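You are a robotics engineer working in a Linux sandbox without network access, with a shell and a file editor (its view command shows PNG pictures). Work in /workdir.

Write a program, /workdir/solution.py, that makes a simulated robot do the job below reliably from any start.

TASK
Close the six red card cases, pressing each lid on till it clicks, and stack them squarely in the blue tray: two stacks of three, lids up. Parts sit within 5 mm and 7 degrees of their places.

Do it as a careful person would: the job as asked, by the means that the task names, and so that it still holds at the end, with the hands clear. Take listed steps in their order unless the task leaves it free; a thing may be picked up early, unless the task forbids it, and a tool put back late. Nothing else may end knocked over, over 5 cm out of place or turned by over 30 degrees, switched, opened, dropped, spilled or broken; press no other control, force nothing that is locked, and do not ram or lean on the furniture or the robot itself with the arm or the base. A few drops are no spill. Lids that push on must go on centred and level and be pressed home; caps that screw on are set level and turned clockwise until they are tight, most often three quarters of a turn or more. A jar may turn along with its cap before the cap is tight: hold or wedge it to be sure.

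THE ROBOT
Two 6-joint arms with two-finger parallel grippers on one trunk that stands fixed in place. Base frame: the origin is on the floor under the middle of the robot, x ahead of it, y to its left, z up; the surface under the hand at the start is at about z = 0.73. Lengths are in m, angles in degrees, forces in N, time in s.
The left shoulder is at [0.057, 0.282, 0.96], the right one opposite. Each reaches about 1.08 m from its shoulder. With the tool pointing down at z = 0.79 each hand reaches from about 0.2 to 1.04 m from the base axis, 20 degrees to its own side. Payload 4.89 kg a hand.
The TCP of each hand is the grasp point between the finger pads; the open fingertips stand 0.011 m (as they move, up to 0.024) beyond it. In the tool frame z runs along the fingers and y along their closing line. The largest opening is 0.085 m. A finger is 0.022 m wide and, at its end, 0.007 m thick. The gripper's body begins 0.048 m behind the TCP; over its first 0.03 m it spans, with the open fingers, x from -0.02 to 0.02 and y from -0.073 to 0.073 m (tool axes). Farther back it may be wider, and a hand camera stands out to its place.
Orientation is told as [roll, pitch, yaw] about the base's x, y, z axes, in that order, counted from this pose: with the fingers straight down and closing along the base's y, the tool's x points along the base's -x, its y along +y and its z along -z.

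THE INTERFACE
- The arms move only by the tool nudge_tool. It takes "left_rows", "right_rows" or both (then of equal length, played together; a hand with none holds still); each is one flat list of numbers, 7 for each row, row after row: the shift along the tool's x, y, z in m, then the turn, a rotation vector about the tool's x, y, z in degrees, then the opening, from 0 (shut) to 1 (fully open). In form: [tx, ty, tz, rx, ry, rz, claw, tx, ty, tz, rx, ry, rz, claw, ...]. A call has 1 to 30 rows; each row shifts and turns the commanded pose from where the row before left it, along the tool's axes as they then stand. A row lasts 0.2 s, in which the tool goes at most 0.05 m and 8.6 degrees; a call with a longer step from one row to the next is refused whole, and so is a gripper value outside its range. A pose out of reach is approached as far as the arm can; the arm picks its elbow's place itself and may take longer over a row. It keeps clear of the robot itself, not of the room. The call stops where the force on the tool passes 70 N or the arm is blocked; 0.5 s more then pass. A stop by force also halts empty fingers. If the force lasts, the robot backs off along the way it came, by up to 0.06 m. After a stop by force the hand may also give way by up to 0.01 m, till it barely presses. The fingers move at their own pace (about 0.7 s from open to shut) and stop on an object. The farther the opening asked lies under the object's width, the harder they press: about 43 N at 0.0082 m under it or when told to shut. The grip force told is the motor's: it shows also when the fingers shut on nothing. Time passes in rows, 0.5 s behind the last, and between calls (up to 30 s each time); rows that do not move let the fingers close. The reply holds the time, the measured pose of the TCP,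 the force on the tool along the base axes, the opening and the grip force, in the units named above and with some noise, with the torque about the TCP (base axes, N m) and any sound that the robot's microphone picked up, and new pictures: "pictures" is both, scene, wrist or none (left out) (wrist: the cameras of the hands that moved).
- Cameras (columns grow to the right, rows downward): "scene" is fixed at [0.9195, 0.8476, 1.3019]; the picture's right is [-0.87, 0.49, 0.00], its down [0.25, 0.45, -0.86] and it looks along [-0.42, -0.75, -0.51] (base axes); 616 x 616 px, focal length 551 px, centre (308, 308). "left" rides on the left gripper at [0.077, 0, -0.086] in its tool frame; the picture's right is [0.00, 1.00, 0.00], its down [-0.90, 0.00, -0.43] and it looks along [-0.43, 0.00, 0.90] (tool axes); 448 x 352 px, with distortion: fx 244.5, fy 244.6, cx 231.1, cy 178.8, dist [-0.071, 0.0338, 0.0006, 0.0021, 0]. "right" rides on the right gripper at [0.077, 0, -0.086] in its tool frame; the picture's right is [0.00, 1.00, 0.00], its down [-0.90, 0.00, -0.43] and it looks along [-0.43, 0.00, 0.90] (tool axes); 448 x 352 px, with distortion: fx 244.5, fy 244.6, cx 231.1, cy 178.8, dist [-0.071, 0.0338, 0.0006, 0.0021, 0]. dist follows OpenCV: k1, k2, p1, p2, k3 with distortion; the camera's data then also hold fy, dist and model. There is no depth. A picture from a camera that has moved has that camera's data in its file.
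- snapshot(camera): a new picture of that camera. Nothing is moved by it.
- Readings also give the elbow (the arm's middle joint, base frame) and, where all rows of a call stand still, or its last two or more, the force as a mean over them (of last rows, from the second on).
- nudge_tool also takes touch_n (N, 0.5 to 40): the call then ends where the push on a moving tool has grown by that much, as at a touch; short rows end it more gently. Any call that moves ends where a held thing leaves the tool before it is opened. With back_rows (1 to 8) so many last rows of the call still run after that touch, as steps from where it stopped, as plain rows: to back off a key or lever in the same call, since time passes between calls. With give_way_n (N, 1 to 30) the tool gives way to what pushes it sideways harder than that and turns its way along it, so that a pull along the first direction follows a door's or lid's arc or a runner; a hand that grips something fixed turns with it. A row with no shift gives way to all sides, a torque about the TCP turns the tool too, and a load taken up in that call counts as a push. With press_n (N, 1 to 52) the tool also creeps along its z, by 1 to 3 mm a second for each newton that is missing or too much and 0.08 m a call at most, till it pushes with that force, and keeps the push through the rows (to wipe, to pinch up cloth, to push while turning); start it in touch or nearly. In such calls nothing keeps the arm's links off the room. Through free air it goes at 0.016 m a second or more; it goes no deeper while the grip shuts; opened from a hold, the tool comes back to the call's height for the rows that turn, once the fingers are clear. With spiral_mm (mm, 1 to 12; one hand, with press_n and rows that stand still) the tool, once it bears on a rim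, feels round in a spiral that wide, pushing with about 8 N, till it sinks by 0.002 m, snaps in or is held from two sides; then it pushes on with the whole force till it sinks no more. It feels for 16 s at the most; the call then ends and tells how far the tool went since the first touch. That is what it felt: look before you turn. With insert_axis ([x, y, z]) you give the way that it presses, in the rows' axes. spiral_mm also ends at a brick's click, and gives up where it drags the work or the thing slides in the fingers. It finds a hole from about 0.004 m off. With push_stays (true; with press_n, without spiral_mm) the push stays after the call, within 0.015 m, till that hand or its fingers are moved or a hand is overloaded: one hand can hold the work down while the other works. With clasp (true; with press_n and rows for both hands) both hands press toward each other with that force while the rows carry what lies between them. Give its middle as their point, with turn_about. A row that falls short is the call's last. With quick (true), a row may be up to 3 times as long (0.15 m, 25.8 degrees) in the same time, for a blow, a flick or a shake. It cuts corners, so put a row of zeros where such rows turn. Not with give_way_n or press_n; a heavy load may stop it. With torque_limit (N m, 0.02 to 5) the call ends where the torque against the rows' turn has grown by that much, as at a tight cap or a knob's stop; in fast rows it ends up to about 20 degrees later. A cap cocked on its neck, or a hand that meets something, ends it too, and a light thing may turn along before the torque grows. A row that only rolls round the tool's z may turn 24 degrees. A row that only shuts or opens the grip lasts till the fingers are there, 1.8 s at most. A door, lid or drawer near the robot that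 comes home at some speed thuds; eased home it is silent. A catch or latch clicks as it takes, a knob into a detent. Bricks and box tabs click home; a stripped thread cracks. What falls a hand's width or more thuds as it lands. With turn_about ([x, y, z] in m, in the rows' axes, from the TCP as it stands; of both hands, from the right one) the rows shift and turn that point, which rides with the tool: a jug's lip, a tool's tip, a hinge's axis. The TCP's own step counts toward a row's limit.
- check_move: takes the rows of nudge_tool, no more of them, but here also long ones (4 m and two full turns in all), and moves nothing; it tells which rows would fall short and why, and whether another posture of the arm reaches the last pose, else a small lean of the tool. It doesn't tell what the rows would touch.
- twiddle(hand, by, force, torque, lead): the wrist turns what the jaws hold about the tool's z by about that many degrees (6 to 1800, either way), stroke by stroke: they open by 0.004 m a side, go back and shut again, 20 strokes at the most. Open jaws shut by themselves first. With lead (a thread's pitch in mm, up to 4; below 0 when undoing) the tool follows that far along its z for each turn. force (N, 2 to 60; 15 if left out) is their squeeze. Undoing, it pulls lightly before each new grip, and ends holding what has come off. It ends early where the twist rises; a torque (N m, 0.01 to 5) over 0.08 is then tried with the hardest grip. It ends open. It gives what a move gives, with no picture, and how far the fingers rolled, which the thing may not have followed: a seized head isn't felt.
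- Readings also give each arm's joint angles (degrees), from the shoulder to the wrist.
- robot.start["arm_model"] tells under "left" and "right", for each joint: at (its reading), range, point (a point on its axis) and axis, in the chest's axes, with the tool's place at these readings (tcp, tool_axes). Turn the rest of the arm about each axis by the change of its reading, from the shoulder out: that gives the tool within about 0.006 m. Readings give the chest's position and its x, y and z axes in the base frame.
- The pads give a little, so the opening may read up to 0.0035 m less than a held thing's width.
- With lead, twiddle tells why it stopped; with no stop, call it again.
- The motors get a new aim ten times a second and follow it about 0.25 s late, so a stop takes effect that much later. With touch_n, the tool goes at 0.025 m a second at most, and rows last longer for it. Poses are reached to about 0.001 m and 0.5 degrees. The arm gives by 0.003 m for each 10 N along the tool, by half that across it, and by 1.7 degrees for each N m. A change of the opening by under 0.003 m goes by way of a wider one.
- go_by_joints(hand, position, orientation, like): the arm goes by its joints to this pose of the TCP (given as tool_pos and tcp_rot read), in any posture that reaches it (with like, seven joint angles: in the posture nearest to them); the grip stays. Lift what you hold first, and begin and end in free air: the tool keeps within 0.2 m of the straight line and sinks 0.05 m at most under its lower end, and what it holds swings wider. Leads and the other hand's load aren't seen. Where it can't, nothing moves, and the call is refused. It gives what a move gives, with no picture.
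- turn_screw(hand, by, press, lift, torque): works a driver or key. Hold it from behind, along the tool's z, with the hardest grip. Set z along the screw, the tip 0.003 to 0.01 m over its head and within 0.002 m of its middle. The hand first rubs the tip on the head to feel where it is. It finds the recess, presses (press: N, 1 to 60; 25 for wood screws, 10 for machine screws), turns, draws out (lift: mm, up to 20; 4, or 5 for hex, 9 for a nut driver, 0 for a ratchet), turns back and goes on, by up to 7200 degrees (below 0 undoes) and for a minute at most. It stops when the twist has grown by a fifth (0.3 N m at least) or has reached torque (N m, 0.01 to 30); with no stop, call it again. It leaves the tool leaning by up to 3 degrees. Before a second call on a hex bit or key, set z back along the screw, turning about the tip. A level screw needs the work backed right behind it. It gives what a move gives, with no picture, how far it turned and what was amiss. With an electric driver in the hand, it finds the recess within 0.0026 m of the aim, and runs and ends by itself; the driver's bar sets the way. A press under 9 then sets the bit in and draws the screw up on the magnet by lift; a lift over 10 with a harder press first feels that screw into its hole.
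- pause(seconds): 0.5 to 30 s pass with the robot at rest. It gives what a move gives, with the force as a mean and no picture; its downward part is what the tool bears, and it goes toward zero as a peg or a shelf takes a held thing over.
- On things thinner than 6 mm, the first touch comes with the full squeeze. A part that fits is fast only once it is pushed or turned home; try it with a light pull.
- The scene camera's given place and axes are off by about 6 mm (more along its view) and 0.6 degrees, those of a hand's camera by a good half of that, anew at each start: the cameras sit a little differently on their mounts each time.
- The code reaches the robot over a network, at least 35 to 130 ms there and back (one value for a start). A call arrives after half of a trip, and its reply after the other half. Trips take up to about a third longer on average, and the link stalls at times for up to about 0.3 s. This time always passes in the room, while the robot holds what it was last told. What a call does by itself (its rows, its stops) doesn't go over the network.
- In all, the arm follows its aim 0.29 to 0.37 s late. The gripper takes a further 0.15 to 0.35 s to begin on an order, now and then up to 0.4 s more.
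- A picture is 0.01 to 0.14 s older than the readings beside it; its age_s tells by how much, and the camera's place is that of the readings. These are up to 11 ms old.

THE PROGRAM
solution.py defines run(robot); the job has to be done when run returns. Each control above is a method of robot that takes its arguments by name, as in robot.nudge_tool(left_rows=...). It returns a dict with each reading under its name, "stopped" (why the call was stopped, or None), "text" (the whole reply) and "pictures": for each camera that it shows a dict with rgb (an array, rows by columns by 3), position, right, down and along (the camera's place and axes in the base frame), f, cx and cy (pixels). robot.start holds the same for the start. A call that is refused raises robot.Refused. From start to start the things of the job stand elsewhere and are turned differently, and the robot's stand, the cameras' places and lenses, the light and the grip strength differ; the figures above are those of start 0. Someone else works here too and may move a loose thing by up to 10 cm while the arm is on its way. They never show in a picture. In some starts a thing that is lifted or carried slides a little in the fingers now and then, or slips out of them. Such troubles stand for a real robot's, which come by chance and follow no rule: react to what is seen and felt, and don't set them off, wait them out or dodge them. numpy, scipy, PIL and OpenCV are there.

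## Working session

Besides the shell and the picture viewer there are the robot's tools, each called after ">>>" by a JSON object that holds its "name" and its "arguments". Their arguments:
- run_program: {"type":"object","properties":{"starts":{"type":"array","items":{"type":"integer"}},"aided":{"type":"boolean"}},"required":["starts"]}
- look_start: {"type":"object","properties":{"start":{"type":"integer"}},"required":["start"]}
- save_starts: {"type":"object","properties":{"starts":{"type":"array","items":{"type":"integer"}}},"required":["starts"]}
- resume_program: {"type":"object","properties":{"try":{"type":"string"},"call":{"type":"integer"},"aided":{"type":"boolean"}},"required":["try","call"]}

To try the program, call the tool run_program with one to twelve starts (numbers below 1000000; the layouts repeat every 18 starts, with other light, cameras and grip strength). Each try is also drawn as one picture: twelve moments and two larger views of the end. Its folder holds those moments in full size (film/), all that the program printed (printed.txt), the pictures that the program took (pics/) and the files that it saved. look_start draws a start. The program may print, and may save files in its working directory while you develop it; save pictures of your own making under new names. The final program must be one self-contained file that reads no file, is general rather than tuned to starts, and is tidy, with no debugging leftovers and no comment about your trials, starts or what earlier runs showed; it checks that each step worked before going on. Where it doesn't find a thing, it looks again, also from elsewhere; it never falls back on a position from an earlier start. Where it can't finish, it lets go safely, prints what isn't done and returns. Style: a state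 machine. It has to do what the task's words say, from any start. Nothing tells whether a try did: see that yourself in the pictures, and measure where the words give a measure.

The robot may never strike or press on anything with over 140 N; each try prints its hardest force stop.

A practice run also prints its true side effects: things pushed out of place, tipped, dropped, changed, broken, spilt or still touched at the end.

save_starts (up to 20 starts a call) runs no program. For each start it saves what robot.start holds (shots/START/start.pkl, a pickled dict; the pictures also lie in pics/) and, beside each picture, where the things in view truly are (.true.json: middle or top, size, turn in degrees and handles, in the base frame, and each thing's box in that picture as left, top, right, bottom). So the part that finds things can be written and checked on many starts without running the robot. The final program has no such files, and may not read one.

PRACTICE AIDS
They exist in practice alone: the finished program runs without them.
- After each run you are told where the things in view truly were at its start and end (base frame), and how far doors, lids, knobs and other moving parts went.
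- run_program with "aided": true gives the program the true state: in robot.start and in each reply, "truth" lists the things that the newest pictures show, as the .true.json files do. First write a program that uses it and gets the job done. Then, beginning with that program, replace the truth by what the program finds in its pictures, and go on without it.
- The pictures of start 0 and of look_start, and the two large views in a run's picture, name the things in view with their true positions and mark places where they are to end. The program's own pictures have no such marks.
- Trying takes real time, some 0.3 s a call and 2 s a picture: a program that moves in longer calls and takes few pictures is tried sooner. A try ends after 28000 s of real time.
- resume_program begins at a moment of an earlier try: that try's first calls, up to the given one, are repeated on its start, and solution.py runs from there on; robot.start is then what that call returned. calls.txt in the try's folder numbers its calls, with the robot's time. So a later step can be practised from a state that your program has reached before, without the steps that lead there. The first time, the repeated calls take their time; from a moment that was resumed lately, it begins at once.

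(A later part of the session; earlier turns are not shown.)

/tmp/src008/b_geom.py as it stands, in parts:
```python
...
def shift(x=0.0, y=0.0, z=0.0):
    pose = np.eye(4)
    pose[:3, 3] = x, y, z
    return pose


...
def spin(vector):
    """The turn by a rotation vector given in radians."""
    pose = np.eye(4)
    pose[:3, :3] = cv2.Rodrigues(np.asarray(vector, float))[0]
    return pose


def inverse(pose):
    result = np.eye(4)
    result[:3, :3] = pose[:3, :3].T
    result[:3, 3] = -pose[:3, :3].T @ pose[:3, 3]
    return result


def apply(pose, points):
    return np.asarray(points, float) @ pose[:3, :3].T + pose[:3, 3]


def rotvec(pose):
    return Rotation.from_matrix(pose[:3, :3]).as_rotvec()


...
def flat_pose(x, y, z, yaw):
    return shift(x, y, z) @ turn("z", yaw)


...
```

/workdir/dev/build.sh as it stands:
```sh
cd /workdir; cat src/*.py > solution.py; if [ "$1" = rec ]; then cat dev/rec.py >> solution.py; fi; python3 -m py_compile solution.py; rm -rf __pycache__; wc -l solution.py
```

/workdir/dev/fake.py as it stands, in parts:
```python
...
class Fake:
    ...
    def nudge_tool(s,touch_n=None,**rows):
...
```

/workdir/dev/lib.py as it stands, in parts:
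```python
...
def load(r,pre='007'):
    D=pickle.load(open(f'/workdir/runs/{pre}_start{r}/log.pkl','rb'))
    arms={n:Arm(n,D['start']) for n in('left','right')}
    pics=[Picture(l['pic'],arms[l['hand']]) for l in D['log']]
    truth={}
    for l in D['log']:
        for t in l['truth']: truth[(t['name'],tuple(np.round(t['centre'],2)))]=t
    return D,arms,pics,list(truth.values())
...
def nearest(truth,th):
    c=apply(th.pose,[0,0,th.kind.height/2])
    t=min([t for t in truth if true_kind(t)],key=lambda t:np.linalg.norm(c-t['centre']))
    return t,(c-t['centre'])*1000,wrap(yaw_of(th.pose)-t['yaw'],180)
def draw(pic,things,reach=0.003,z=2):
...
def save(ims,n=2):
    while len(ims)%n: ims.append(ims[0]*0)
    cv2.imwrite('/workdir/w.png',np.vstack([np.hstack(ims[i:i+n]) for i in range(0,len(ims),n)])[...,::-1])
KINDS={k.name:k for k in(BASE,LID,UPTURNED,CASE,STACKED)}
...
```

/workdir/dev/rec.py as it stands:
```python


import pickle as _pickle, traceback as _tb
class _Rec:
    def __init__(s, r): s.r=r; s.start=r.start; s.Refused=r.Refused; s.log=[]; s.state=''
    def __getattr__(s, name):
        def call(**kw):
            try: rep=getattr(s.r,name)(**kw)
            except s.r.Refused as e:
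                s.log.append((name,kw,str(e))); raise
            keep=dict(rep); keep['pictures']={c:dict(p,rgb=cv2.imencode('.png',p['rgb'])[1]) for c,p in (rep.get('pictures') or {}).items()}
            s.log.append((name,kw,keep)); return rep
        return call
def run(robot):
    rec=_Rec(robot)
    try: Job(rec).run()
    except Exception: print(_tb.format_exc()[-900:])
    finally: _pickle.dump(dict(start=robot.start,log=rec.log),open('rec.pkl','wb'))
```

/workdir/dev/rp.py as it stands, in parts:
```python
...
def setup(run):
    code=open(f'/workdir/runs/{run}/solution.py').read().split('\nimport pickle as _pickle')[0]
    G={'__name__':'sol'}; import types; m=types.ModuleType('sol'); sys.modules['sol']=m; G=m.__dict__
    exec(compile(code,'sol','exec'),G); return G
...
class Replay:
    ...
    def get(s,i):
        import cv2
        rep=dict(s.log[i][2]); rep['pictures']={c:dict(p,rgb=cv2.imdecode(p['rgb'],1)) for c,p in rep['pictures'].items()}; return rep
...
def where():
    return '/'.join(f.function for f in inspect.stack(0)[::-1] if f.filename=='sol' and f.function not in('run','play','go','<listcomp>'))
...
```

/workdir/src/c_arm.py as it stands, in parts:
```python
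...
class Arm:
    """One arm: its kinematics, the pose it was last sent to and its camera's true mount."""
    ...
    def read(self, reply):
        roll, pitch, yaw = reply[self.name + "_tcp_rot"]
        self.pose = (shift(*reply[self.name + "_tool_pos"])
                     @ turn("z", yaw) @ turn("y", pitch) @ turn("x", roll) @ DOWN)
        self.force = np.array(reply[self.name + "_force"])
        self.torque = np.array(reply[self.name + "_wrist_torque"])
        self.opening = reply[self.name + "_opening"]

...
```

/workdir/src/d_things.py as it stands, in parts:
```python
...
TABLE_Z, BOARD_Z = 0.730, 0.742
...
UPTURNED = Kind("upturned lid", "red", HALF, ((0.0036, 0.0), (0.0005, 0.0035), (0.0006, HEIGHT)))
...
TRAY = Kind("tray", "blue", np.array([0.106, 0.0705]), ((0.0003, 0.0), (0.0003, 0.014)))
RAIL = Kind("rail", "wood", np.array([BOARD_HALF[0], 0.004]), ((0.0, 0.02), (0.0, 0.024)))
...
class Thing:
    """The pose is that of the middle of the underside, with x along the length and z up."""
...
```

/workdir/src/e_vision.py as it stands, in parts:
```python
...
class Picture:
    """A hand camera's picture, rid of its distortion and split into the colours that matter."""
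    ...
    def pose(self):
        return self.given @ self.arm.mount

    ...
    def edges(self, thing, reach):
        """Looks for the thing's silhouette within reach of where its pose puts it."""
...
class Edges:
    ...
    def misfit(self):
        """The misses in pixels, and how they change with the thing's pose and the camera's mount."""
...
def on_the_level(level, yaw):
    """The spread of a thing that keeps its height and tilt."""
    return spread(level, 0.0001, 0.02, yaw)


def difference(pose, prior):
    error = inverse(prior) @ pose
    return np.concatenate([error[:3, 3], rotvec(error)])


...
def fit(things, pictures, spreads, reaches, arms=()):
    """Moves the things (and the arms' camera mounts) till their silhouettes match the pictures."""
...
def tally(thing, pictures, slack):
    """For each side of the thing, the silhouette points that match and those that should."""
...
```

```bash
cd /workdir && cat > dev/m1.py <<'EOF'
exec(open('/workdir/dev/lib.py').read())
np.set_printoptions(precision=2,suppress=True,linewidth=200)
def series(run,h):
    D=pickle.load(open(f'/workdir/runs/{run}/rec.pkl','rb')); a=Arm(h,D['start']); cmd=a.pose; out=[]; prev=a.pose
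    for i,(n,k,rep) in enumerate(D['log']):
        if n!='nudge_tool' or isinstance(rep,str): continue
        a.read(rep)
        if h+'_rows' not in k: prev=a.pose; continue
        R=np.array(k[h+'_rows']).reshape(-1,7); M=np.eye(4)
        for r in R: M=M@shift(*r[:3])@spin(np.radians(r[3:6]))
        cmd=cmd@M
        if rep['stopped']: cmd=a.pose
        e=np.r_[(a.pose[:3,3]-cmd[:3,3])*1000,np.degrees(rotvec(a.pose@inverse(cmd)))]
        P=prev@M; d=np.r_[(a.pose[:3,3]-P[:3,3])*1000,np.degrees(rotvec(a.pose@inverse(P)))]
        mv=np.linalg.norm(R[:,:3],axis=1); 
        out.append(dict(i=i,e=e,d=d,L=np.linalg.norm(M[:3,3])*1000,n=int((mv>1e-5).sum()),last=mv[mv>1e-5][-1]*1000 if (mv>1e-5).any() else 0,touch='touch_n' in k,stop=bool(rep['stopped']),F=np.linalg.norm(a.force),move=(P[:3,3]-prev[:3,3])*1000)); prev=a.pose
    return out
if __name__=='__main__':
  for d in sorted(glob.glob('/workdir/runs/*/rec.pkl')):
    run=d.split('/')[-2]
    for h in('left','right'):
        S=series(run,h); ok=[s for s in S if not s['stop'] and s['L']>.5]
        if len(ok)<10: continue
        D=np.array([s['d'] for s in ok]); E=np.array([s['e'] for s in ok])
        pr=[(a['d'][:3],b['d'][:3]) for a,b in zip(S,S[1:]) if not a['stop'] and not b['stop'] and a['L']>.5 and b['L']>.5]; A,B=np.array(pr).transpose(1,0,2)
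        by=lambda f:np.sqrt(np.mean([s['d'][:3]**2 for s in ok if f(s)] or [0]))
        print(run,h[0],len(ok),'d',np.sqrt((D**2).mean(0)),'e',np.sqrt((E**2).mean(0)),'ac %.2f'%((A*B).sum()/(A*A).sum()),'L<12 %.2f <35 %.2f <100 %.2f more %.2f'%(by(lambda s:s['L']<12),by(lambda s:12<=s['L']<35),by(lambda s:35<=s['L']<100),by(lambda s:s['L']>=100)))
  for s in series('010_start67','left')[:60]: print(s['i'],s['n'],'%.0f last %.1f'%(s['L'],s['last']),'T'*s['touch'],'STOP'*s['stop'],'e',s['e'],'d',s['d'][:3])
EOF
OMP_NUM_THREADS=1 python3 dev/m1.py
```

```text
008_start36 l 35 d [1.47 1.24 1.75 0.19 0.14 0.21] e [1.09 1.08 1.58 0.2  0.18 0.19] ac -0.45 L<12 0.00 <35 0.55 <100 1.12 more 1.63
008_start36 r 31 d [2.15 1.95 1.83 0.16 0.19 0.16] e [1.44 1.83 2.04 0.16 0.22 0.19] ac -0.38 L<12 0.00 <35 0.00 <100 0.86 more 2.13
008_start37 l 139 d [0.65 0.53 0.8  0.16 0.14 0.16] e [0.76 0.64 0.72 0.16 0.22 0.18] ac -0.32 L<12 0.62 <35 0.67 <100 0.59 more 0.73
008_start37 r 69 d [0.83 0.57 0.85 0.16 0.14 0.16] e [1.73 1.19 0.9  0.24 0.16 0.41] ac -0.31 L<12 0.49 <35 0.68 <100 0.70 more 0.89
008_start40 l 23 d [1.67 1.76 1.56 0.22 0.11 0.18] e [1.1  1.23 1.67 0.24 0.16 0.13] ac -0.56 L<12 0.57 <35 1.20 <100 0.73 more 1.85
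008_start40 r 17 d [2.04 2.19 1.9  0.17 0.22 0.14] e [2.6  1.73 1.16 0.12 0.17 0.18] ac -0.33 L<12 0.00 <35 0.00 <100 1.45 more 2.08
008_start49 l 55 d [1.   1.18 0.96 0.2  0.17 0.16] e [1.19 1.06 1.31 0.22 0.22 0.16] ac -0.19 L<12 0.00 <35 0.66 <100 0.85 more 1.18
008_start49 r 38 d [1.16 1.19 1.15 0.16 0.18 0.19] e [2.27 1.26 1.59 0.19 0.2  0.21] ac -0.31 L<12 0.00 <35 0.67 <100 0.69 more 1.24
010_start54 l 97 d [1.04 1.08 1.15 0.15 0.13 0.14] e [0.93 1.57 1.05 0.15 0.17 0.15] ac -0.38 L<12 0.56 <35 0.83 <100 0.84 more 1.29
010_start54 r 101 d [1.17 1.03 1.1  0.16 0.13 0.14] e [1.13 0.89 1.1  0.14 0.17 0.16] ac -0.36 L<12 0.50 <35 0.64 <100 1.05 more 1.28
010_start55 l 123 d [1.58 1.47 1.53 0.16 0.15 0.15] e [1.67 1.17 2.15 0.17 0.18 0.17] ac -0.41 L<12 1.25 <35 0.99 <100 1.49 more 1.80
010_start55 r 104 d [1.46 2.01 1.73 0.15 0.14 0.12] e [1.27 1.9  1.56 0.15 0.16 0.16] ac -0.34 L<12 0.82 <35 1.18 <100 1.10 more 2.05
010_start64 l 50 d [2.2  1.88 1.72 0.16 0.17 0.15] e [2.13 2.07 1.62 0.16 0.21 0.14] ac -0.39 L<12 0.00 <35 1.96 <100 1.27 more 2.00
010_start64 r 56 d [1.76 2.   1.74 0.15 0.18 0.19] e [1.26 1.69 1.35 0.13 0.14 0.14] ac -0.43 L<12 0.00 <35 1.10 <100 1.07 more 1.94
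010_start67 l 88 d [1.81 1.67 1.83 0.16 0.14 0.19] e [3.55 2.29 1.88 0.16 0.19 0.16] ac -0.20 L<12 1.40 <35 1.31 <100 1.40 more 2.01
010_start67 r 78 d [2.19 1.58 1.86 0.15 0.16 0.19] e [1.69 1.58 1.37 0.14 0.15 0.16] ac -0.41 L<12 0.49 <35 1.09 <100 1.79 more 2.08
0 4 165 last 41.2   e [-1.8   3.67 -1.8   0.   -0.07  0.26] d [-1.8   3.67 -1.8 ]
3 7 311 last 44.5   e [-0.11  3.03  0.19  0.13  0.15 -0.25] d [2.7  0.09 2.18]
6 3 129 last 43.1   e [-1.55  0.08  1.57  0.08  0.11  0.04] d [-0.87 -2.97  1.65]
9 3 131 last 43.7   e [ 0.5   0.01  1.12 -0.    0.17 -0.06] d [ 1.97 -0.08 -0.24]
12 11 162 last 14.8   e [ 0.14 -0.38  0.16  0.14  0.01 -0.05] d [-0.03 -0.25 -0.59]
15 5 220 last 44.0   e [ 0.4  -0.33  3.52  0.16 -0.02 -0.17] d [0.06 0.06 2.83]
18 20 14 last 0.7   e [ 0.65 -0.37  0.09 -0.3   0.09  0.08] d [ 0.21 -0.05 -3.47]
21 6 240 last 40.0   e [-1.28 -1.18 -0.44 -0.21  0.04  0.2 ] d [-2.27 -0.81 -1.81]
25 5 196 last 39.1   e [-2.71 -0.56 -0.55 -0.07  0.16  0.05] d [-1.01  0.66  0.33]
27 1 19 last 18.7   e [-1.51 -0.93 -0.58 -0.07  0.09 -0.25] d [ 1.25 -0.35 -0.04]
28 6 28 last 4.6 T  e [ 0.58 -1.38  0.67 -0.07  0.09 -0.34] d [ 2.14 -0.41  1.25]
29 4 17 last 4.2 T  e [ 0.97 -0.57  1.   -0.07  0.09 -0.43] d [0.39 0.72 0.3 ]
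30 2 47 last 43.0   e [ 0.79 -3.11  1.93 -0.07  0.09 -0.02] d [-0.26 -2.57  0.93]
32 4 161 last 40.3   e [ 3.44 -3.14  1.39 -0.17 -0.11 -0.01] d [ 2.61 -0.02 -0.31]
34 1 20 last 20.1   e [ 4.18 -1.61  1.1  -0.16 -0.21 -0.33] d [ 0.71  1.58 -0.27]
35 6 28 last 4.7 T  e [ 1.57 -0.02 -0.78 -0.16 -0.24 -0.42] d [-2.72  1.67 -1.88]
36 3 13 last 4.5 T  e [ 2.43 -0.44  1.   -0.16 -0.34 -0.24] d [ 0.9  -0.52  1.83]
37 2 47 last 43.0   e [-1.12 -1.88 -1.14 -0.16 -0.37 -0.18] d [-3.27 -1.56 -2.16]
39 2 50 last 25.0   e [ 1.65 -2.34  0.37 -0.16 -0.37 -0.18] d [ 3.09 -0.6   1.5 ]
40 11 324 last 29.5   e [ 1.03 -0.24  0.3  -0.2  -0.12 -0.05] d [0.41 0.74 1.79]
43 3 128 last 42.6   e [ 3.56  2.53  0.25 -0.21 -0.06 -0.16] d [ 2.65  2.78 -0.51]
46 4 138 last 34.5   e [ 2.33 -1.64  1.39 -0.01 -0.15  0.02] d [-0.86 -4.14  0.64]
49 11 161 last 14.7   e [ 2.05  0.39 -1.26 -0.11 -0.14  0.04] d [-0.55  2.01 -2.99]
52 5 218 last 43.6   e [ 1.67 -2.49 -1.27 -0.23 -0.21 -0.02] d [-0.21 -2.89  0.41]
55 20 14 last 0.7   e [ 0.37 -0.2   0.72 -0.16 -0.06  0.07] d [-1.3   2.29  2.04]
58 6 240 last 40.0   e [ 2.1  -1.53 -0.55 -0.19  0.06  0.2 ] d [ 1.46 -1.32 -1.96]
61 10 397 last 39.7   e [ 1.81  1.73 -2.39  0.04 -0.17 -0.12] d [ 0.62  4.   -1.22]
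68 4 165 last 41.3   e [ 1.2  -1.87 -5.81 -0.08 -0.07  0.05] d [-0.53 -3.2  -4.24]
71 3 126 last 42.1   e [ 3.41 -1.64 -4.93 -0.03 -0.13  0.13] d [2.1  0.22 0.69]
74 3 133 last 44.2   e [ 1.91 -0.62 -7.49  0.11 -0.3  -0.23] d [-1.8   1.   -2.65]
77 11 163 last 14.8   e [ 2.34  1.85  0.84 -0.21 -0.12  0.12] d [0.05 2.81 7.73]
80 5 217 last 43.3   e [ 4.83  2.29 -1.05 -0.07 -0.44 -0.29] d [ 2.92  0.46 -1.09]
83 20 13 last 0.7   e [ 2.08  0.92 -1.67 -0.2  -0.27  0.28] d [-2.81 -1.39 -0.59]
86 6 239 last 39.8   e [ 0.2   0.04 -1.32 -0.14 -0.06 -0.05] d [-3.05 -0.89 -0.49]
89 2 50 last 25.0   e [-0.12 -0.88 -0.56 -0.22 -0.17 -0.17] d [-0.26 -1.03  0.74]
91 11 301 last 27.4   e [ 2.25  0.8   0.45 -0.2  -0.43 -0.14] d [1.74 1.02 1.87]
94 3 130 last 43.2   e [-1.28 -2.79 -0.39  0.09 -0.18 -0.02] d [-3.23 -3.57 -1.31]
97 3 132 last 44.1   e [ 2.16 -1.68 -2.02 -0.03 -0.17 -0.11] d [ 3.48  1.12 -1.47]
100 11 158 last 14.4   e [ 2.96 -0.04  0.96  0.    0.03 -0.  ] d [0.6  1.92 2.61]
103 5 218 last 43.6   e [ 2.11  0.38 -1.12 -0.1   0.04  0.04] d [-0.86  0.42 -2.09]
106 20 13 last 0.7   e [ 2.42  0.56 -1.25  0.1  -0.15  0.12] d [ 0.32  0.18 -0.11]
109 6 240 last 40.0   e [ 0.61  2.8  -0.58  0.14 -0.2   0.15] d [-2.29  2.24  1.11]
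112 10 410 last 41.0   e [ 3.67  3.6  -3.16 -0.36 -0.4   0.15] d [ 4.   1.7 -2.3]
125 4 141 last 35.2   e [ 4.23  5.02 -3.27 -0.26 -0.14 -0.19] d [ 0.55  1.02 -0.55]
128 3 127 last 42.4   e [ 1.52  6.27 -4.75 -0.02 -0.27 -0.09] d [-2.29  1.25 -2.07]
131 4 135 last 33.8   e [ 2.74  3.79 -0.59 -0.07 -0.07  0.31] d [ 1.44 -2.45  4.04]
134 11 163 last 14.8   e [ 4.67  3.96  1.71 -0.07 -0.07 -0.07] d [ 1.63 -0.37  2.11]
137 5 220 last 44.0   e [ 3.36  4.25  0.96 -0.07 -0.07 -0.29] d [-1.59  0.29 -0.47]
140 20 13 last 0.7   e [ 4.09  3.61 -2.06 -0.17 -0.08 -0.03] d [ 0.67 -0.64 -3.  ]
143 6 240 last 40.0   e [ 3.74  1.02 -1.81 -0.1  -0.07 -0.06] d [-0.22 -2.59 -0.47]
147 7 289 last 41.2   e [ 3.87  1.43 -1.55 -0.1  -0.16 -0.1 ] d [-0.09  1.91  1.5 ]
149 1 19 last 19.1   e [ 5.03  1.93 -1.71 -0.1  -0.27 -0.06] d [ 1.11  0.54 -0.16]
150 6 28 last 4.7 T  e [ 3.88  2.71 -1.26 -0.09 -0.32 -0.06] d [-1.27  0.82  0.45]
151 0 0 last 0.0   e [ 3.88  2.61 -0.96 -0.09 -0.32 -0.06] d [ 0.  -0.1  0.3]
152 2 47 last 23.5   e [ 3.89  3.99 -0.96 -0.09 -0.32 -0.06] d [0.27 1.3  0.  ]
153 15 344 last 24.1   e [ 2.38  5.26 -2.22 -0.08 -0.1   0.16] d [-0.71  0.98 -0.99]
160 0 0 last 0.0   e [ 2.48  5.56 -2.32 -0.06 -0.12  0.15] d [ 0.  -0.1  0. ]
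161 2 80 last 40.0   e [ 3.39  4.81 -0.32 -0.08 -0.28  0.04] d [ 1.14 -0.66  2.16]
162 12 368 last 30.6   e [ 6.79  2.41 -3.   -0.18 -0.41  0.04] d [ 3.96 -2.38 -1.15]
183 11 437 last 39.7   e [11.23  2.39 -2.17  0.   -0.29 -0.07] d [ 3.47 -0.25 -1.44]
```

```bash
cd /workdir && cat > solution.py <<'EOF'
import numpy as np, pickle
def run(robot):
    rng=np.random.default_rng(1); out=[]
    last=[robot.nudge_tool(left_rows=[-0.04,0,0.02,0,0,0,1]*5+[0,0,0,0,0,0,1])]
    def move(tag,v,n=1,rest=1,**kw):
        r=robot.nudge_tool(left_rows=[*(float(x)/n for x in v),0,0,0,1]*n+[0,0,0,0,0,0,1]*rest,**kw)
        out.append((tag,np.array(v),np.array(last[0]['left_tool_pos']),np.array(r['left_tool_pos']),r['left_tcp_rot'])); last[0]=r
    def pairs(tag,L,count,**kw):
        for i in range(count):
            v=rng.normal(size=3); v*=L/1000/np.linalg.norm(v)
            move(tag,v,**kw); move(tag,-v,**kw)
    for L in (0.5,1,2,4,8,16,32): pairs(f'{L}',L,7)
    for L in (2,8): pairs(f'{L}T',L,7,touch_n=3)
    pairs('16x8',16,7,n=8)
    pairs('16rest',16,5,rest=6)
    pairs('8G',8,6,give_way_n=10)
    for i in range(6): move('same',[0.02,0,0]); move('same',[-0.02,0,0])
    pickle.dump(out,open('noise.pkl','wb'))
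EOF
```

```text
(no output)
```

>>> {"name": "run_program", "arguments": {"starts": [67,55], "aided": true}}

```text
start 67: the program ran to its end; ended at 221 s after 175 calls; force stops 0; side effects: none; picture: runs/011_start67/film.png
truly, at the start (base frame, m): red case base middle [0.632, 0.198, 0.753], turned -107.0 degrees; red case base middle [0.753, 0.417, 0.753], turned 87.0 degrees; red case base middle [0.866, 0.255, 0.753], turned -92.0 degrees; red case base middle [0.64, -0.307, 0.753], turned -93.0 degrees; red case base middle [0.754, -0.148, 0.753], turned 94.0 degrees; red case base middle [0.866, -0.305, 0.753], turned -88.0 degrees; red case lid middle [0.627, 0.438, 0.753], turned -3.0 degrees; red case lid middle [0.753, 0.258, 0.753], turned 92.0 degrees; red case lid middle [0.867, 0.415, 0.753], turned -88.0 degrees; red case lid middle [0.639, -0.148, 0.753], turned -88.0 degrees; red case lid middle [0.753, -0.307, 0.753], turned -93.0 degrees; red case lid middle [0.868, -0.145, 0.753], turned 88.0 degrees; closing kit board middle [0.758, 0.055, 0.748], turned -90.0 degrees; stacking tray middle [0.798, 0.055, 0.749], turned -90.0 degrees
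truly, at the end (base frame, m): red case base middle [0.632, 0.198, 0.753], turned -107.0 degrees; red case base middle [0.753, 0.417, 0.753], turned 87.0 degrees; red case base middle [0.866, 0.255, 0.753], turned -92.0 degrees; red case base middle [0.64, -0.307, 0.753], turned -93.0 degrees; red case base middle [0.754, -0.148, 0.753], turned 94.0 degrees; red case base middle [0.866, -0.305, 0.753], turned -88.0 degrees; red case lid middle [0.627, 0.438, 0.753], turned -3.0 degrees; red case lid middle [0.753, 0.258, 0.753], turned 92.0 degrees; red case lid middle [0.867, 0.415, 0.753], turned -88.0 degrees; red case lid middle [0.639, -0.148, 0.753], turned -88.0 degrees; red case lid middle [0.753, -0.307, 0.753], turned -93.0 degrees; red case lid middle [0.868, -0.145, 0.753], turned 88.0 degrees; stacking tray middle [0.798, 0.055, 0.749], turned -90.0 degrees; closing kit board middle [0.758, 0.055, 0.748], turned -90.0 degrees; orange polishing cloth middle [1.166, 0.501, 0.751]

start 55: the program ran to its end; ended at 229 s after 175 calls; force stops 0; side effects: none; picture: runs/011_start55/film.png
truly, at the start (base frame, m): red case base middle [0.532, 0.156, 0.753], turned 132.0 degrees; red case base middle [0.653, 0.467, 0.753], turned 87.0 degrees; red case base middle [0.766, 0.305, 0.753], turned -92.0 degrees; red case base middle [0.537, -0.194, 0.753], turned 109.0 degrees; red case base middle [0.654, -0.098, 0.753], turned 94.0 degrees; red case base middle [0.779, -0.344, 0.752], turned -84.0 degrees; red case lid middle [0.508, 0.456, 0.753], turned 79.0 degrees; red case lid middle [0.653, 0.308, 0.753], turned 92.0 degrees; red case lid middle [0.767, 0.465, 0.753], turned -88.0 degrees; red case lid middle [0.52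, -0.012, 0.753], turned -61.0 degrees; red case lid middle [0.653, -0.257, 0.753], turned -93.0 degrees; red case lid middle [0.768, -0.095, 0.753], turned 88.0 degrees; closing kit board middle [0.658, 0.105, 0.748], turned -90.0 degrees; stacking tray middle [0.698, 0.105, 0.749], turned -90.0 degrees
truly, at the end (base frame, m): red case base middle [0.532, 0.156, 0.753], turned 132.0 degrees; red case base middle [0.653, 0.467, 0.753], turned 87.0 degrees; red case base middle [0.766, 0.305, 0.753], turned -92.0 degrees; red case base middle [0.537, -0.194, 0.753], turned 109.0 degrees; red case base middle [0.654, -0.098, 0.753], turned 94.0 degrees; red case base middle [0.779, -0.344, 0.752], turned -84.0 degrees; red case lid middle [0.508, 0.456, 0.753], turned 79.0 degrees; red case lid middle [0.653, 0.308, 0.753], turned 92.0 degrees; red case lid middle [0.767, 0.465, 0.753], turned -88.0 degrees; red case lid middle [0.52, -0.012, 0.753], turned -61.0 degrees; red case lid middle [0.653, -0.257, 0.753], turned -93.0 degrees; red case lid middle [0.768, -0.095, 0.753], turned 88.0 degrees; stacking tray middle [0.698, 0.105, 0.749], turned -90.0 degrees; closing kit board middle [0.658, 0.105, 0.748], turned -90.0 degrees
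```

```bash
cd /workdir && sh dev/build.sh rec && cat > dev/m2.py <<'EOF'
import pickle,numpy as np,itertools,glob
np.set_printoptions(precision=2,suppress=True,linewidth=200)
for f in sorted(glob.glob('/workdir/runs/011*/noise.pkl')):
    out=pickle.load(open(f,'rb')); print(f)
    for tag,g in itertools.groupby(out,key=lambda o:o[0]):
        g=list(g); V=np.array([o[1]*[-1,1,-1] for o in g])*1000; d=np.array([o[3]-o[2] for o in g])*1000-V
        u=V/np.linalg.norm(V,axis=1)[:,None]; al=(d*u).sum(1)
        print(tag,'rms',np.sqrt((d**2).mean(0)),'along mean %.2f sd %.2f'%(al.mean(),al.std()),'ac %.2f'%((d[1:]*d[:-1]).sum()/(d*d).sum()))
        if tag=='same': print(np.array([o[3] for o in g]).T*1000)
        if tag in('1','4') and '67' in f: print(np.c_[V,d].T)
EOF
python3 dev/m2.py
```

```text
1477 solution.py
/workdir/runs/011_start55/noise.pkl
0.5 rms [0.35 0.49 0.4 ] along mean -0.34 sd 0.41 ac -0.14
1 rms [0.44 0.63 0.39] along mean -0.26 sd 0.44 ac -0.32
2 rms [0.4  0.49 0.6 ] along mean 0.05 sd 0.30 ac -0.40
4 rms [0.38 0.55 0.54] along mean -0.10 sd 0.59 ac -0.22
8 rms [0.72 0.57 0.75] along mean -0.29 sd 0.72 ac -0.33
16 rms [1.02 0.83 0.93] along mean 0.11 sd 0.79 ac 0.02
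32 rms [0.89 1.09 1.28] along mean -0.33 sd 1.07 ac -0.21
2T rms [0.52 0.51 0.79] along mean -0.30 sd 0.61 ac -0.35
8T rms [0.75 0.43 0.89] along mean -0.18 sd 0.75 ac -0.04
16x8 rms [0.52 0.71 0.76] along mean 0.10 sd 0.75 ac -0.29
16rest rms [0.83 0.9  0.89] along mean -0.44 sd 0.93 ac -0.34
8G rms [0.31 0.23 0.46] along mean -0.13 sd 0.42 ac -0.62
same rms [0.8  0.67 0.5 ] along mean -0.64 sd 0.47 ac -0.55
[[720.  738.9 719.6 739.  718.5 738.  718.5 737.7 719.  738.5 719.2 739. ]
 [310.5 310.5 310.9 311.  310.3 310.4 310.9 311.6 310.7 311.5 310.1 310.9]
 [974.2 974.5 973.9 974.4 974.9 974.3 974.6 974.8 975.1 975.7 974.7 974.4]]
/workdir/runs/011_start67/noise.pkl
0.5 rms [0.48 0.44 0.21] along mean -0.18 sd 0.41 ac -0.19
1 rms [0.58 0.51 0.46] along mean -0.27 sd 0.54 ac -0.27
[[ 0.17 -0.17  0.82 -0.82  0.81 -0.81 -0.87  0.87 -0.91  0.91  0.3  -0.3  -0.08  0.08]
 [ 0.78 -0.78 -0.57  0.57  0.41 -0.41 -0.46  0.46  0.29 -0.29 -0.95  0.95 -0.87  0.87]
 [-0.61  0.61  0.05 -0.05 -0.42  0.42  0.16 -0.16 -0.3   0.3  -0.1   0.1   0.48 -0.48]
 [ 0.33  0.67 -1.22  0.22 -0.81  0.41 -0.23  0.23  0.91 -0.41 -0.5   0.5   0.38 -0.28]
 [ 0.52 -0.12 -0.43  0.43 -0.51  1.11  0.06  0.04 -0.29  0.59 -0.65 -0.75 -0.13  0.23]
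 [ 0.31  0.59 -0.85  0.25  0.22 -0.52  0.14  0.06  0.4   0.5   0.3  -0.5  -0.48  0.58]]
2 rms [0.55 0.57 0.64] along mean 0.21 sd 0.49 ac -0.30
4 rms [0.72 0.68 0.51] along mean -0.08 sd 0.50 ac -0.44
[[ 3.64 -3.64 -0.51  0.51 -0.79  0.79  2.86 -2.86 -2.03  2.03  0.49 -0.49 -0.38  0.38]
 [ 0.66 -0.66  1.66 -1.66  3.81 -3.81  2.65 -2.65 -0.78  0.78 -1.98  1.98 -3.21  3.21]
 [ 1.53 -1.53  3.6  -3.6   0.93 -0.93 -0.89  0.89  3.36 -3.36 -3.44  3.44  2.35 -2.35]
 [-0.04  0.94 -1.79  0.19  0.69 -0.49  0.44 -0.24  0.73 -0.93  0.41  0.09 -0.72  0.12]
 [ 0.94 -0.64  0.64 -0.14 -0.51  0.21  0.45 -0.05 -0.92  1.12  0.08 -1.28  0.51  0.49]
 [-0.23  0.13 -0.6   0.3   0.47  0.03 -0.31  0.51  0.34 -0.84  0.14 -0.74  1.05  0.15]]
8 rms [0.79 0.73 0.51] along mean 0.23 sd 0.68 ac -0.14
16 rms [0.75 0.87 0.77] along mean 0.17 sd 0.45 ac -0.12
32 rms [1.52 1.26 1.4 ] along mean 1.38 sd 1.12 ac -0.36
2T rms [0.48 0.56 0.48] along mean -0.13 sd 0.52 ac -0.38
8T rms [0.82 0.51 0.47] along mean -0.19 sd 0.48 ac 0.04
16x8 rms [1.35 0.64 0.63] along mean -0.51 sd 0.97 ac -0.49
16rest rms [0.58 0.63 1.01] along mean -0.49 sd 0.78 ac -0.13
8G rms [0.37 0.35 0.4 ] along mean 0.15 sd 0.25 ac -0.60
same rms [1.01 0.79 0.81] along mean -0.68 sd 0.74 ac -0.06
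[[867.2 886.9 868.4 887.4 867.9 886.5 866.8 886.6 868.6 888.4 867.6 886.3]
 [277.9 276.8 277.1 276.7 277.2 277.5 277.1 276.5 275.3 275.1 276.7 277.2]
 [906.6 906.9 908.  907.3 906.3 906.  905.7 906.3 906.9 907.5 907.  905.3]]
```

```bash
cd /workdir && cat > dev/c1.py <<'EOF'
# replay runs with their own code; keep every close check and every survey with its pictures and the truth
import sys; sys.path.insert(0,'/workdir/dev')
from rp import *
import numpy as np, pickle
for run in sys.argv[1:]:
    G=setup(run); out=[]; last={}; truth={}
    def hook(i,name,kw,rep):
        if name=='snapshot': last['i']=i
    P=G['Picture']; init=P.__init__
    def pinit(s,shot,arm): init(s,shot,arm); s.i=last['i']
    P.__init__=pinit
    J=G['Job']
    def things(L): return [(t.kind.name,t.pose.copy()) for t in L]
    def wrapm(name,desc):
        f=getattr(J,name)
        def g(s,*a):
            rec=dict(what=name,where=where(),mounts={x.name:x.mount.copy() for x in s.robot.arms},parts=things(s.world.parts),stacked=things(s.world.stacked),
                     fixtures=things([s.world.tray,s.world.rail]),loads=things([l.part for l in s.loads.values()]),ok=False,**desc(s,*a)); out.append(rec)
            r=f(s,*a); rec['ok']=True; rec['after']=desc(s,*a); return r
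        setattr(J,name,g)
    pics=lambda L:[(p.i,p.arm.name,np.packbits(p.clear>0)) for p in L]
    wrapm('confirm',lambda s,t,L,*a:dict(thing=things([t])[0],pics=pics(L)))
    wrapm('look_in_hand',lambda s,arm,p:dict(thing=things([s.loads[arm].part])[0],pics=pics([p] if not isinstance(p,list) else p)))
    wrapm('find_fixtures',lambda s,L:dict(pics=pics(L),calibrated=s.calibrated))
    link=Replay(run,hook); job=J(link); G['print']=lambda *a:None
    try: job.run()
    except End: pass
    pickle.dump(out,open(f'/workdir/runs/{run}/chk.pkl','wb'))
EOF
cat >> dev/lib.py <<'EOF'
KINDS.update({k.name:k for k in(TRAY,RAIL)})
class Checks:
    def __init__(s,run):
        s.run=run; s.D=pickle.load(open(f'/workdir/runs/{run}/rec.pkl','rb')); s.all=pickle.load(open(f'/workdir/runs/{run}/chk.pkl','rb')); s.arms={n:Arm(n,s.D['start']) for n in('left','right')}
    def pics(s,c,mount=True):
        out=[]
        for n,a in s.arms.items(): a.mount=c['mounts'][n] if mount else np.eye(4)
        for i,h,clear in c['pics']:
            p=s.D['log'][i][2]['pictures'][h]; q=Picture(dict(p,rgb=cv2.imdecode(p['rgb'],1)),s.arms[h]); q.clear=np.float32(np.unpackbits(clear).reshape(q.clear.shape)); q.i=i; out.append(q)
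        return out
    def truth(s,c):
        T={}
        for i,_,_ in c['pics']:
            for t in s.D['log'][i][2].get('truth') or []: T[(t['name'],tuple(np.round(t['centre'],2)))]=t
        return [t for t in T.values() if t['name'].startswith(('red case','stacking'))]
def TH(x): return Thing(KINDS[x[0]],x[1].copy())
def all_checks(pat='0*'): return [Checks(d.split('/')[-2]) for d in sorted(glob.glob(f'/workdir/runs/{pat}/chk.pkl'))]
EOF
export OMP_NUM_THREADS=1; (python3 dev/c1.py 010_start54 010_start64 & python3 dev/c1.py 010_start55 010_start67; wait)
cat > dev/c2.py <<'EOF'
exec(open('/workdir/dev/lib.py').read())
np.set_printoptions(precision=1,suppress=True,linewidth=200)
ims=[]
for C in all_checks(sys.argv[1]):
    for c in C.all:
        if 'thing' in c and not c['ok']:
            th=TH(c['thing']); pics=C.pics(c); t,e,y=nearest(C.truth(c),th)
            seen=TH(c['thing']); fit([seen],pics,[on_the_level(.002,1)],(.004,.003))
            print(C.run,[p.i for p in pics],c['where'],th.kind.name,'prior err',e,round(y,1),t['tilt'],'after',nearest(C.truth(c),seen)[1],*tally(seen,pics,.002))
            ims+=[draw(p,[th],.004,z=1) for p in pics]
save(ims,4)
EOF
python3 dev/c2.py '010*'
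```

```text
010_start55 [40] slide/straddle upturned lid prior err [ 0.5  1.1 -0. ] 0.0 180 after [-0.3  0.3 -0. ] [ 4.  2.  4. 15.] [ 4. 19.  4. 16.]
010_start55 [152] pick/straddle lid prior err [ 23.6 -19.2   0. ] 0.2 0 after [ 23.6 -19.2   0. ] [0. 4. 0. 0.] [40. 40. 40. 40.]
010_start55 [237] pick/straddle base prior err [ 3.8  0.4 -3. ] -0.2 9 after [ 2.7  2.4 -2.7] [13. 17. 11.  5.] [40. 39. 11. 39.]
010_start55 [332, 334] close/sight base prior err [ 3.3 -0.5  0. ] -3.8 0 after [3.1 0.6 0. ] [19.  0.  1.  8.] [30. 23. 16. 17.]
010_start64 [130] slide/straddle base prior err [0.9 0.3 0. ] 0.0 0 after [-0.3 -0.4  0. ] [ 5.  7.  1. 35.] [22. 39.  1. 37.]
010_start67 [38] slide upturned lid prior err [-0.1  2.  -0. ] -0.1 180 after [ 0.7  2.  -0. ] [ 0.  0. 23. 12.] [25. 40. 24. 19.]
010_start67 [123] pick/straddle upturned lid prior err [-1.2 -0.9 -0. ] -0.2 180 after [-1.4 -0.8 -0. ] [10.  3.  1.  3.] [10.  8.  2.  3.]
010_start67 [202] close/sight lid prior err [-0.1 -0.4 -0. ] -0.3 1 after [-0.4  0.6 -0. ] [0. 7. 2. 7.] [ 0. 17.  2. 15.]
010_start67 [237, 239] close/sight base prior err [ 0.4  0.8 -0. ] -0.4 0 after [ 0.3  0.  -0. ] [ 0. 16.  5.  4.] [ 5. 19. 14. 11.]
```

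View /workdir/w.png

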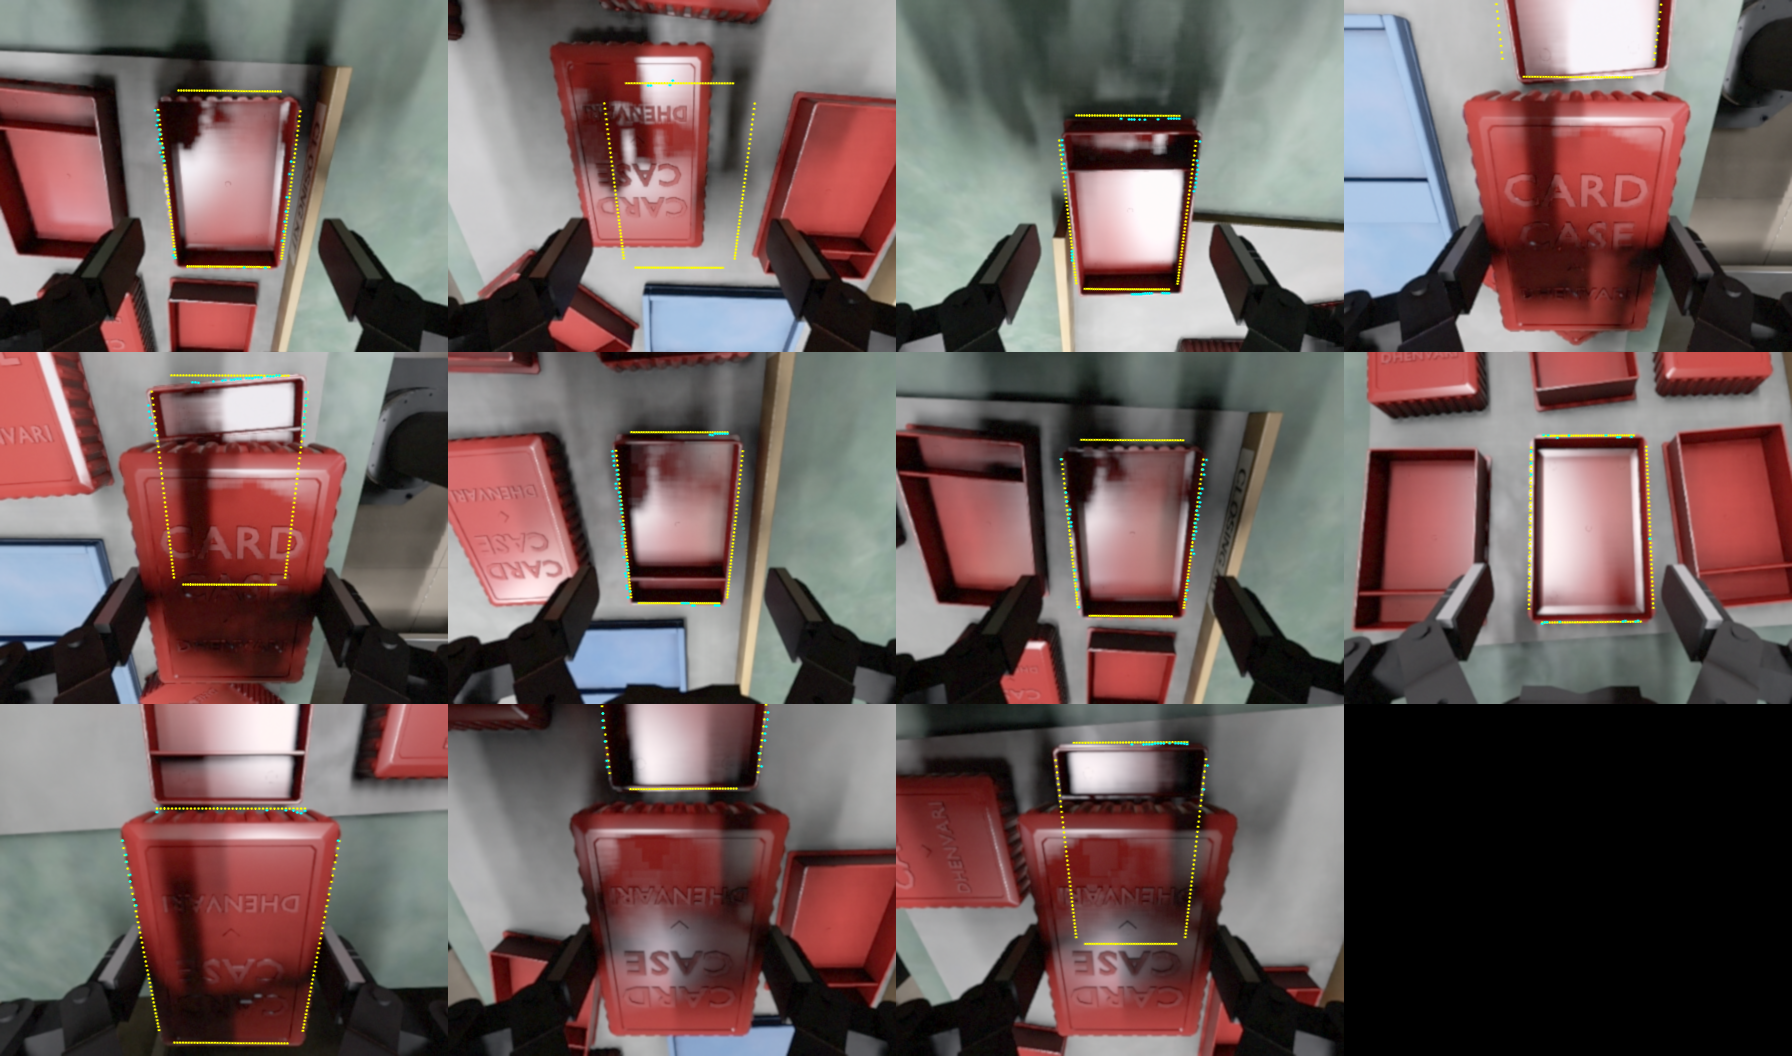

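```bash
cd /workdir && cat > dev/c3.py <<'EOF'
exec(open('/workdir/dev/lib.py').read())
np.set_printoptions(precision=1,suppress=True,linewidth=200)
ims=[]
for C in all_checks('010*'):
    for c in C.all:
        if c['what']=='confirm' and c['where'].startswith('slide') and c['thing'][0]!='lid':
            th=TH(c['thing']); p=C.pics(c)[0]; t,e,y=nearest(C.truth(c),th)
            tt=Thing(th.kind,flat_pose(*t['centre'][:2],BOARD_Z,t['yaw']))
            ed=p.edges(tt,.008); m=ed.misfit()[0]; eye=apply(inverse(tt.pose),p.pose[:3,3])
            print(C.run,p.i,th.kind.name[:4],'eye',eye*1000,'miss px',np.array([np.median(m[ed.sides==k]) if (ed.sides==k).sum()>3 else np.nan for k in range(4)]),'mount',difference(p.arm.mount,np.eye(4))*[1e3,1e3,1e3,57,57,57],'age',C.D['log'][p.i][2]['pictures'][p.arm.name].get('age_s'))
            if th.kind is UPTURNED or len(ims)<2: ims.append(draw(p,[tt],.008,z=4)[240:640,560:1280])
save(ims[:8],2)
EOF
OMP_NUM_THREADS=1 python3 dev/c3.py
```

```text
010_start54 26 base eye [-75.3  -2.7 165.9] miss px [ 1.2 -2.9 -2.2 -0.2] mount [-1.8  1.1 -3.4 -0.5  0.2 -0.2] age 0.038
010_start54 31 base eye [-75.8  -1.7 165.4] miss px [ 0.5 -2.1 -2.4 -0.4] mount [-1.8  1.1 -3.4 -0.5  0.2 -0.2] age 0.032
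010_start54 41 uptu eye [-77.3   0.8 171.6] miss px [ nan -1.3 -0.4  0.2] mount [ 1.3  2.1 -7.3  0.5 -0.2 -0. ] age 0.019
010_start54 46 uptu eye [-78.3   3.  169.9] miss px [ nan  1.  -0.6 -0.1] mount [ 1.3  2.1 -7.3  0.5 -0.2 -0. ] age 0.025
010_start54 207 base eye [-77.8  -0.5 170.2] miss px [ nan -1.1 -0.1 -1.6] mount [ 1.3  2.1 -7.3  0.5 -0.2 -0. ] age 0.037
010_start54 212 base eye [-79.9   1.3 171.3] miss px [ nan -1.9 -0.1 -1.2] mount [ 1.3  2.1 -7.3  0.5 -0.2 -0. ] age 0.044
010_start55 26 base eye [ 71.8   1.1 160.7] miss px [-2.   1.6 -0.6 -1.2] mount [-1.3  2.4  3.4  0.2  0.2 -0.3] age 0.134
010_start55 31 base eye [ 72.4   0.4 160.6] miss px [-3.7  2.8 -1.  -0.8] mount [-1.3  2.4  3.4  0.2  0.2 -0.3] age 0.114
010_start55 33 base eye [-74.2  -2.2 164.2] miss px [ 1.  -1.1 -0.5 -0.3] mount [-1.3  2.4  3.4  0.2  0.2 -0.3] age 0.139
010_start55 38 base eye [-70.5  -0.  160.3] miss px [ 1.3 -2.7 -0.1 -0.6] mount [-1.3  2.4  3.4  0.2  0.2 -0.3] age 0.139
010_start55 40 uptu eye [-78.4   1.7 160.7] miss px [ nan  0.2 -0.4  nan] mount [-1.3  2.4  3.4  0.2  0.2 -0.3] age 0.126
010_start55 77 uptu eye [ 73.6   2.5 162.3] miss px [-1.9  2.6  0.4 -1. ] mount [-1.3  2.4  3.4  0.2  0.2 -0.3] age 0.133
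010_start55 82 uptu eye [ 72.9   2.4 163.3] miss px [-1.5  1.4  0.3 -0.7] mount [-1.3  2.4  3.4  0.2  0.2 -0.3] age 0.134
010_start64 26 base eye [-77.3   0.2 162.3] miss px [-2.  -0.  -0.6  nan] mount [ 2.2  0.   0.1  0.1  0.3 -0.2] age 0.077
010_start64 31 base eye [-77.2   0.6 159.9] miss px [-1.8  0.4 -1.   0.1] mount [ 2.2  0.   0.1  0.1  0.3 -0.2] age 0.081
010_start64 130 base eye [-71.5   1.  170.3] miss px [ 0.9 -1.8 -1.6  nan] mount [-1.9  3.6 -3.5  0.7 -0.1 -0.2] age 0.099
010_start67 26 base eye [-77.4  -0.4 162.6] miss px [ 1.  -2.9 -1.  -1.3] mount [ 0.8 -0.5  0.   0.2 -0.4 -0.1] age 0.113
010_start67 31 base eye [-75.    0.5 164.8] miss px [ 0.2  0.5 -0.6 -1. ] mount [ 0.8 -0.5  0.   0.2 -0.4 -0.1] age 0.108
010_start67 33 uptu eye [-75.9   3.2 163.9] miss px [ nan  0.5 -1.   0.1] mount [ 0.8 -0.5  0.   0.2 -0.4 -0.1] age 0.098
010_start67 38 uptu eye [-77.6  -2.  162. ] miss px [ nan  nan  0.9 -1.1] mount [ 0.8 -0.5  0.   0.2 -0.4 -0.1] age 0.092
010_start67 63 base eye [-74.2   0.4 162. ] miss px [ 1.9 -3.  -2.9  2.7] mount [-1.6  3.6 -2.2 -0.2  0.  -0.2] age 0.114
```

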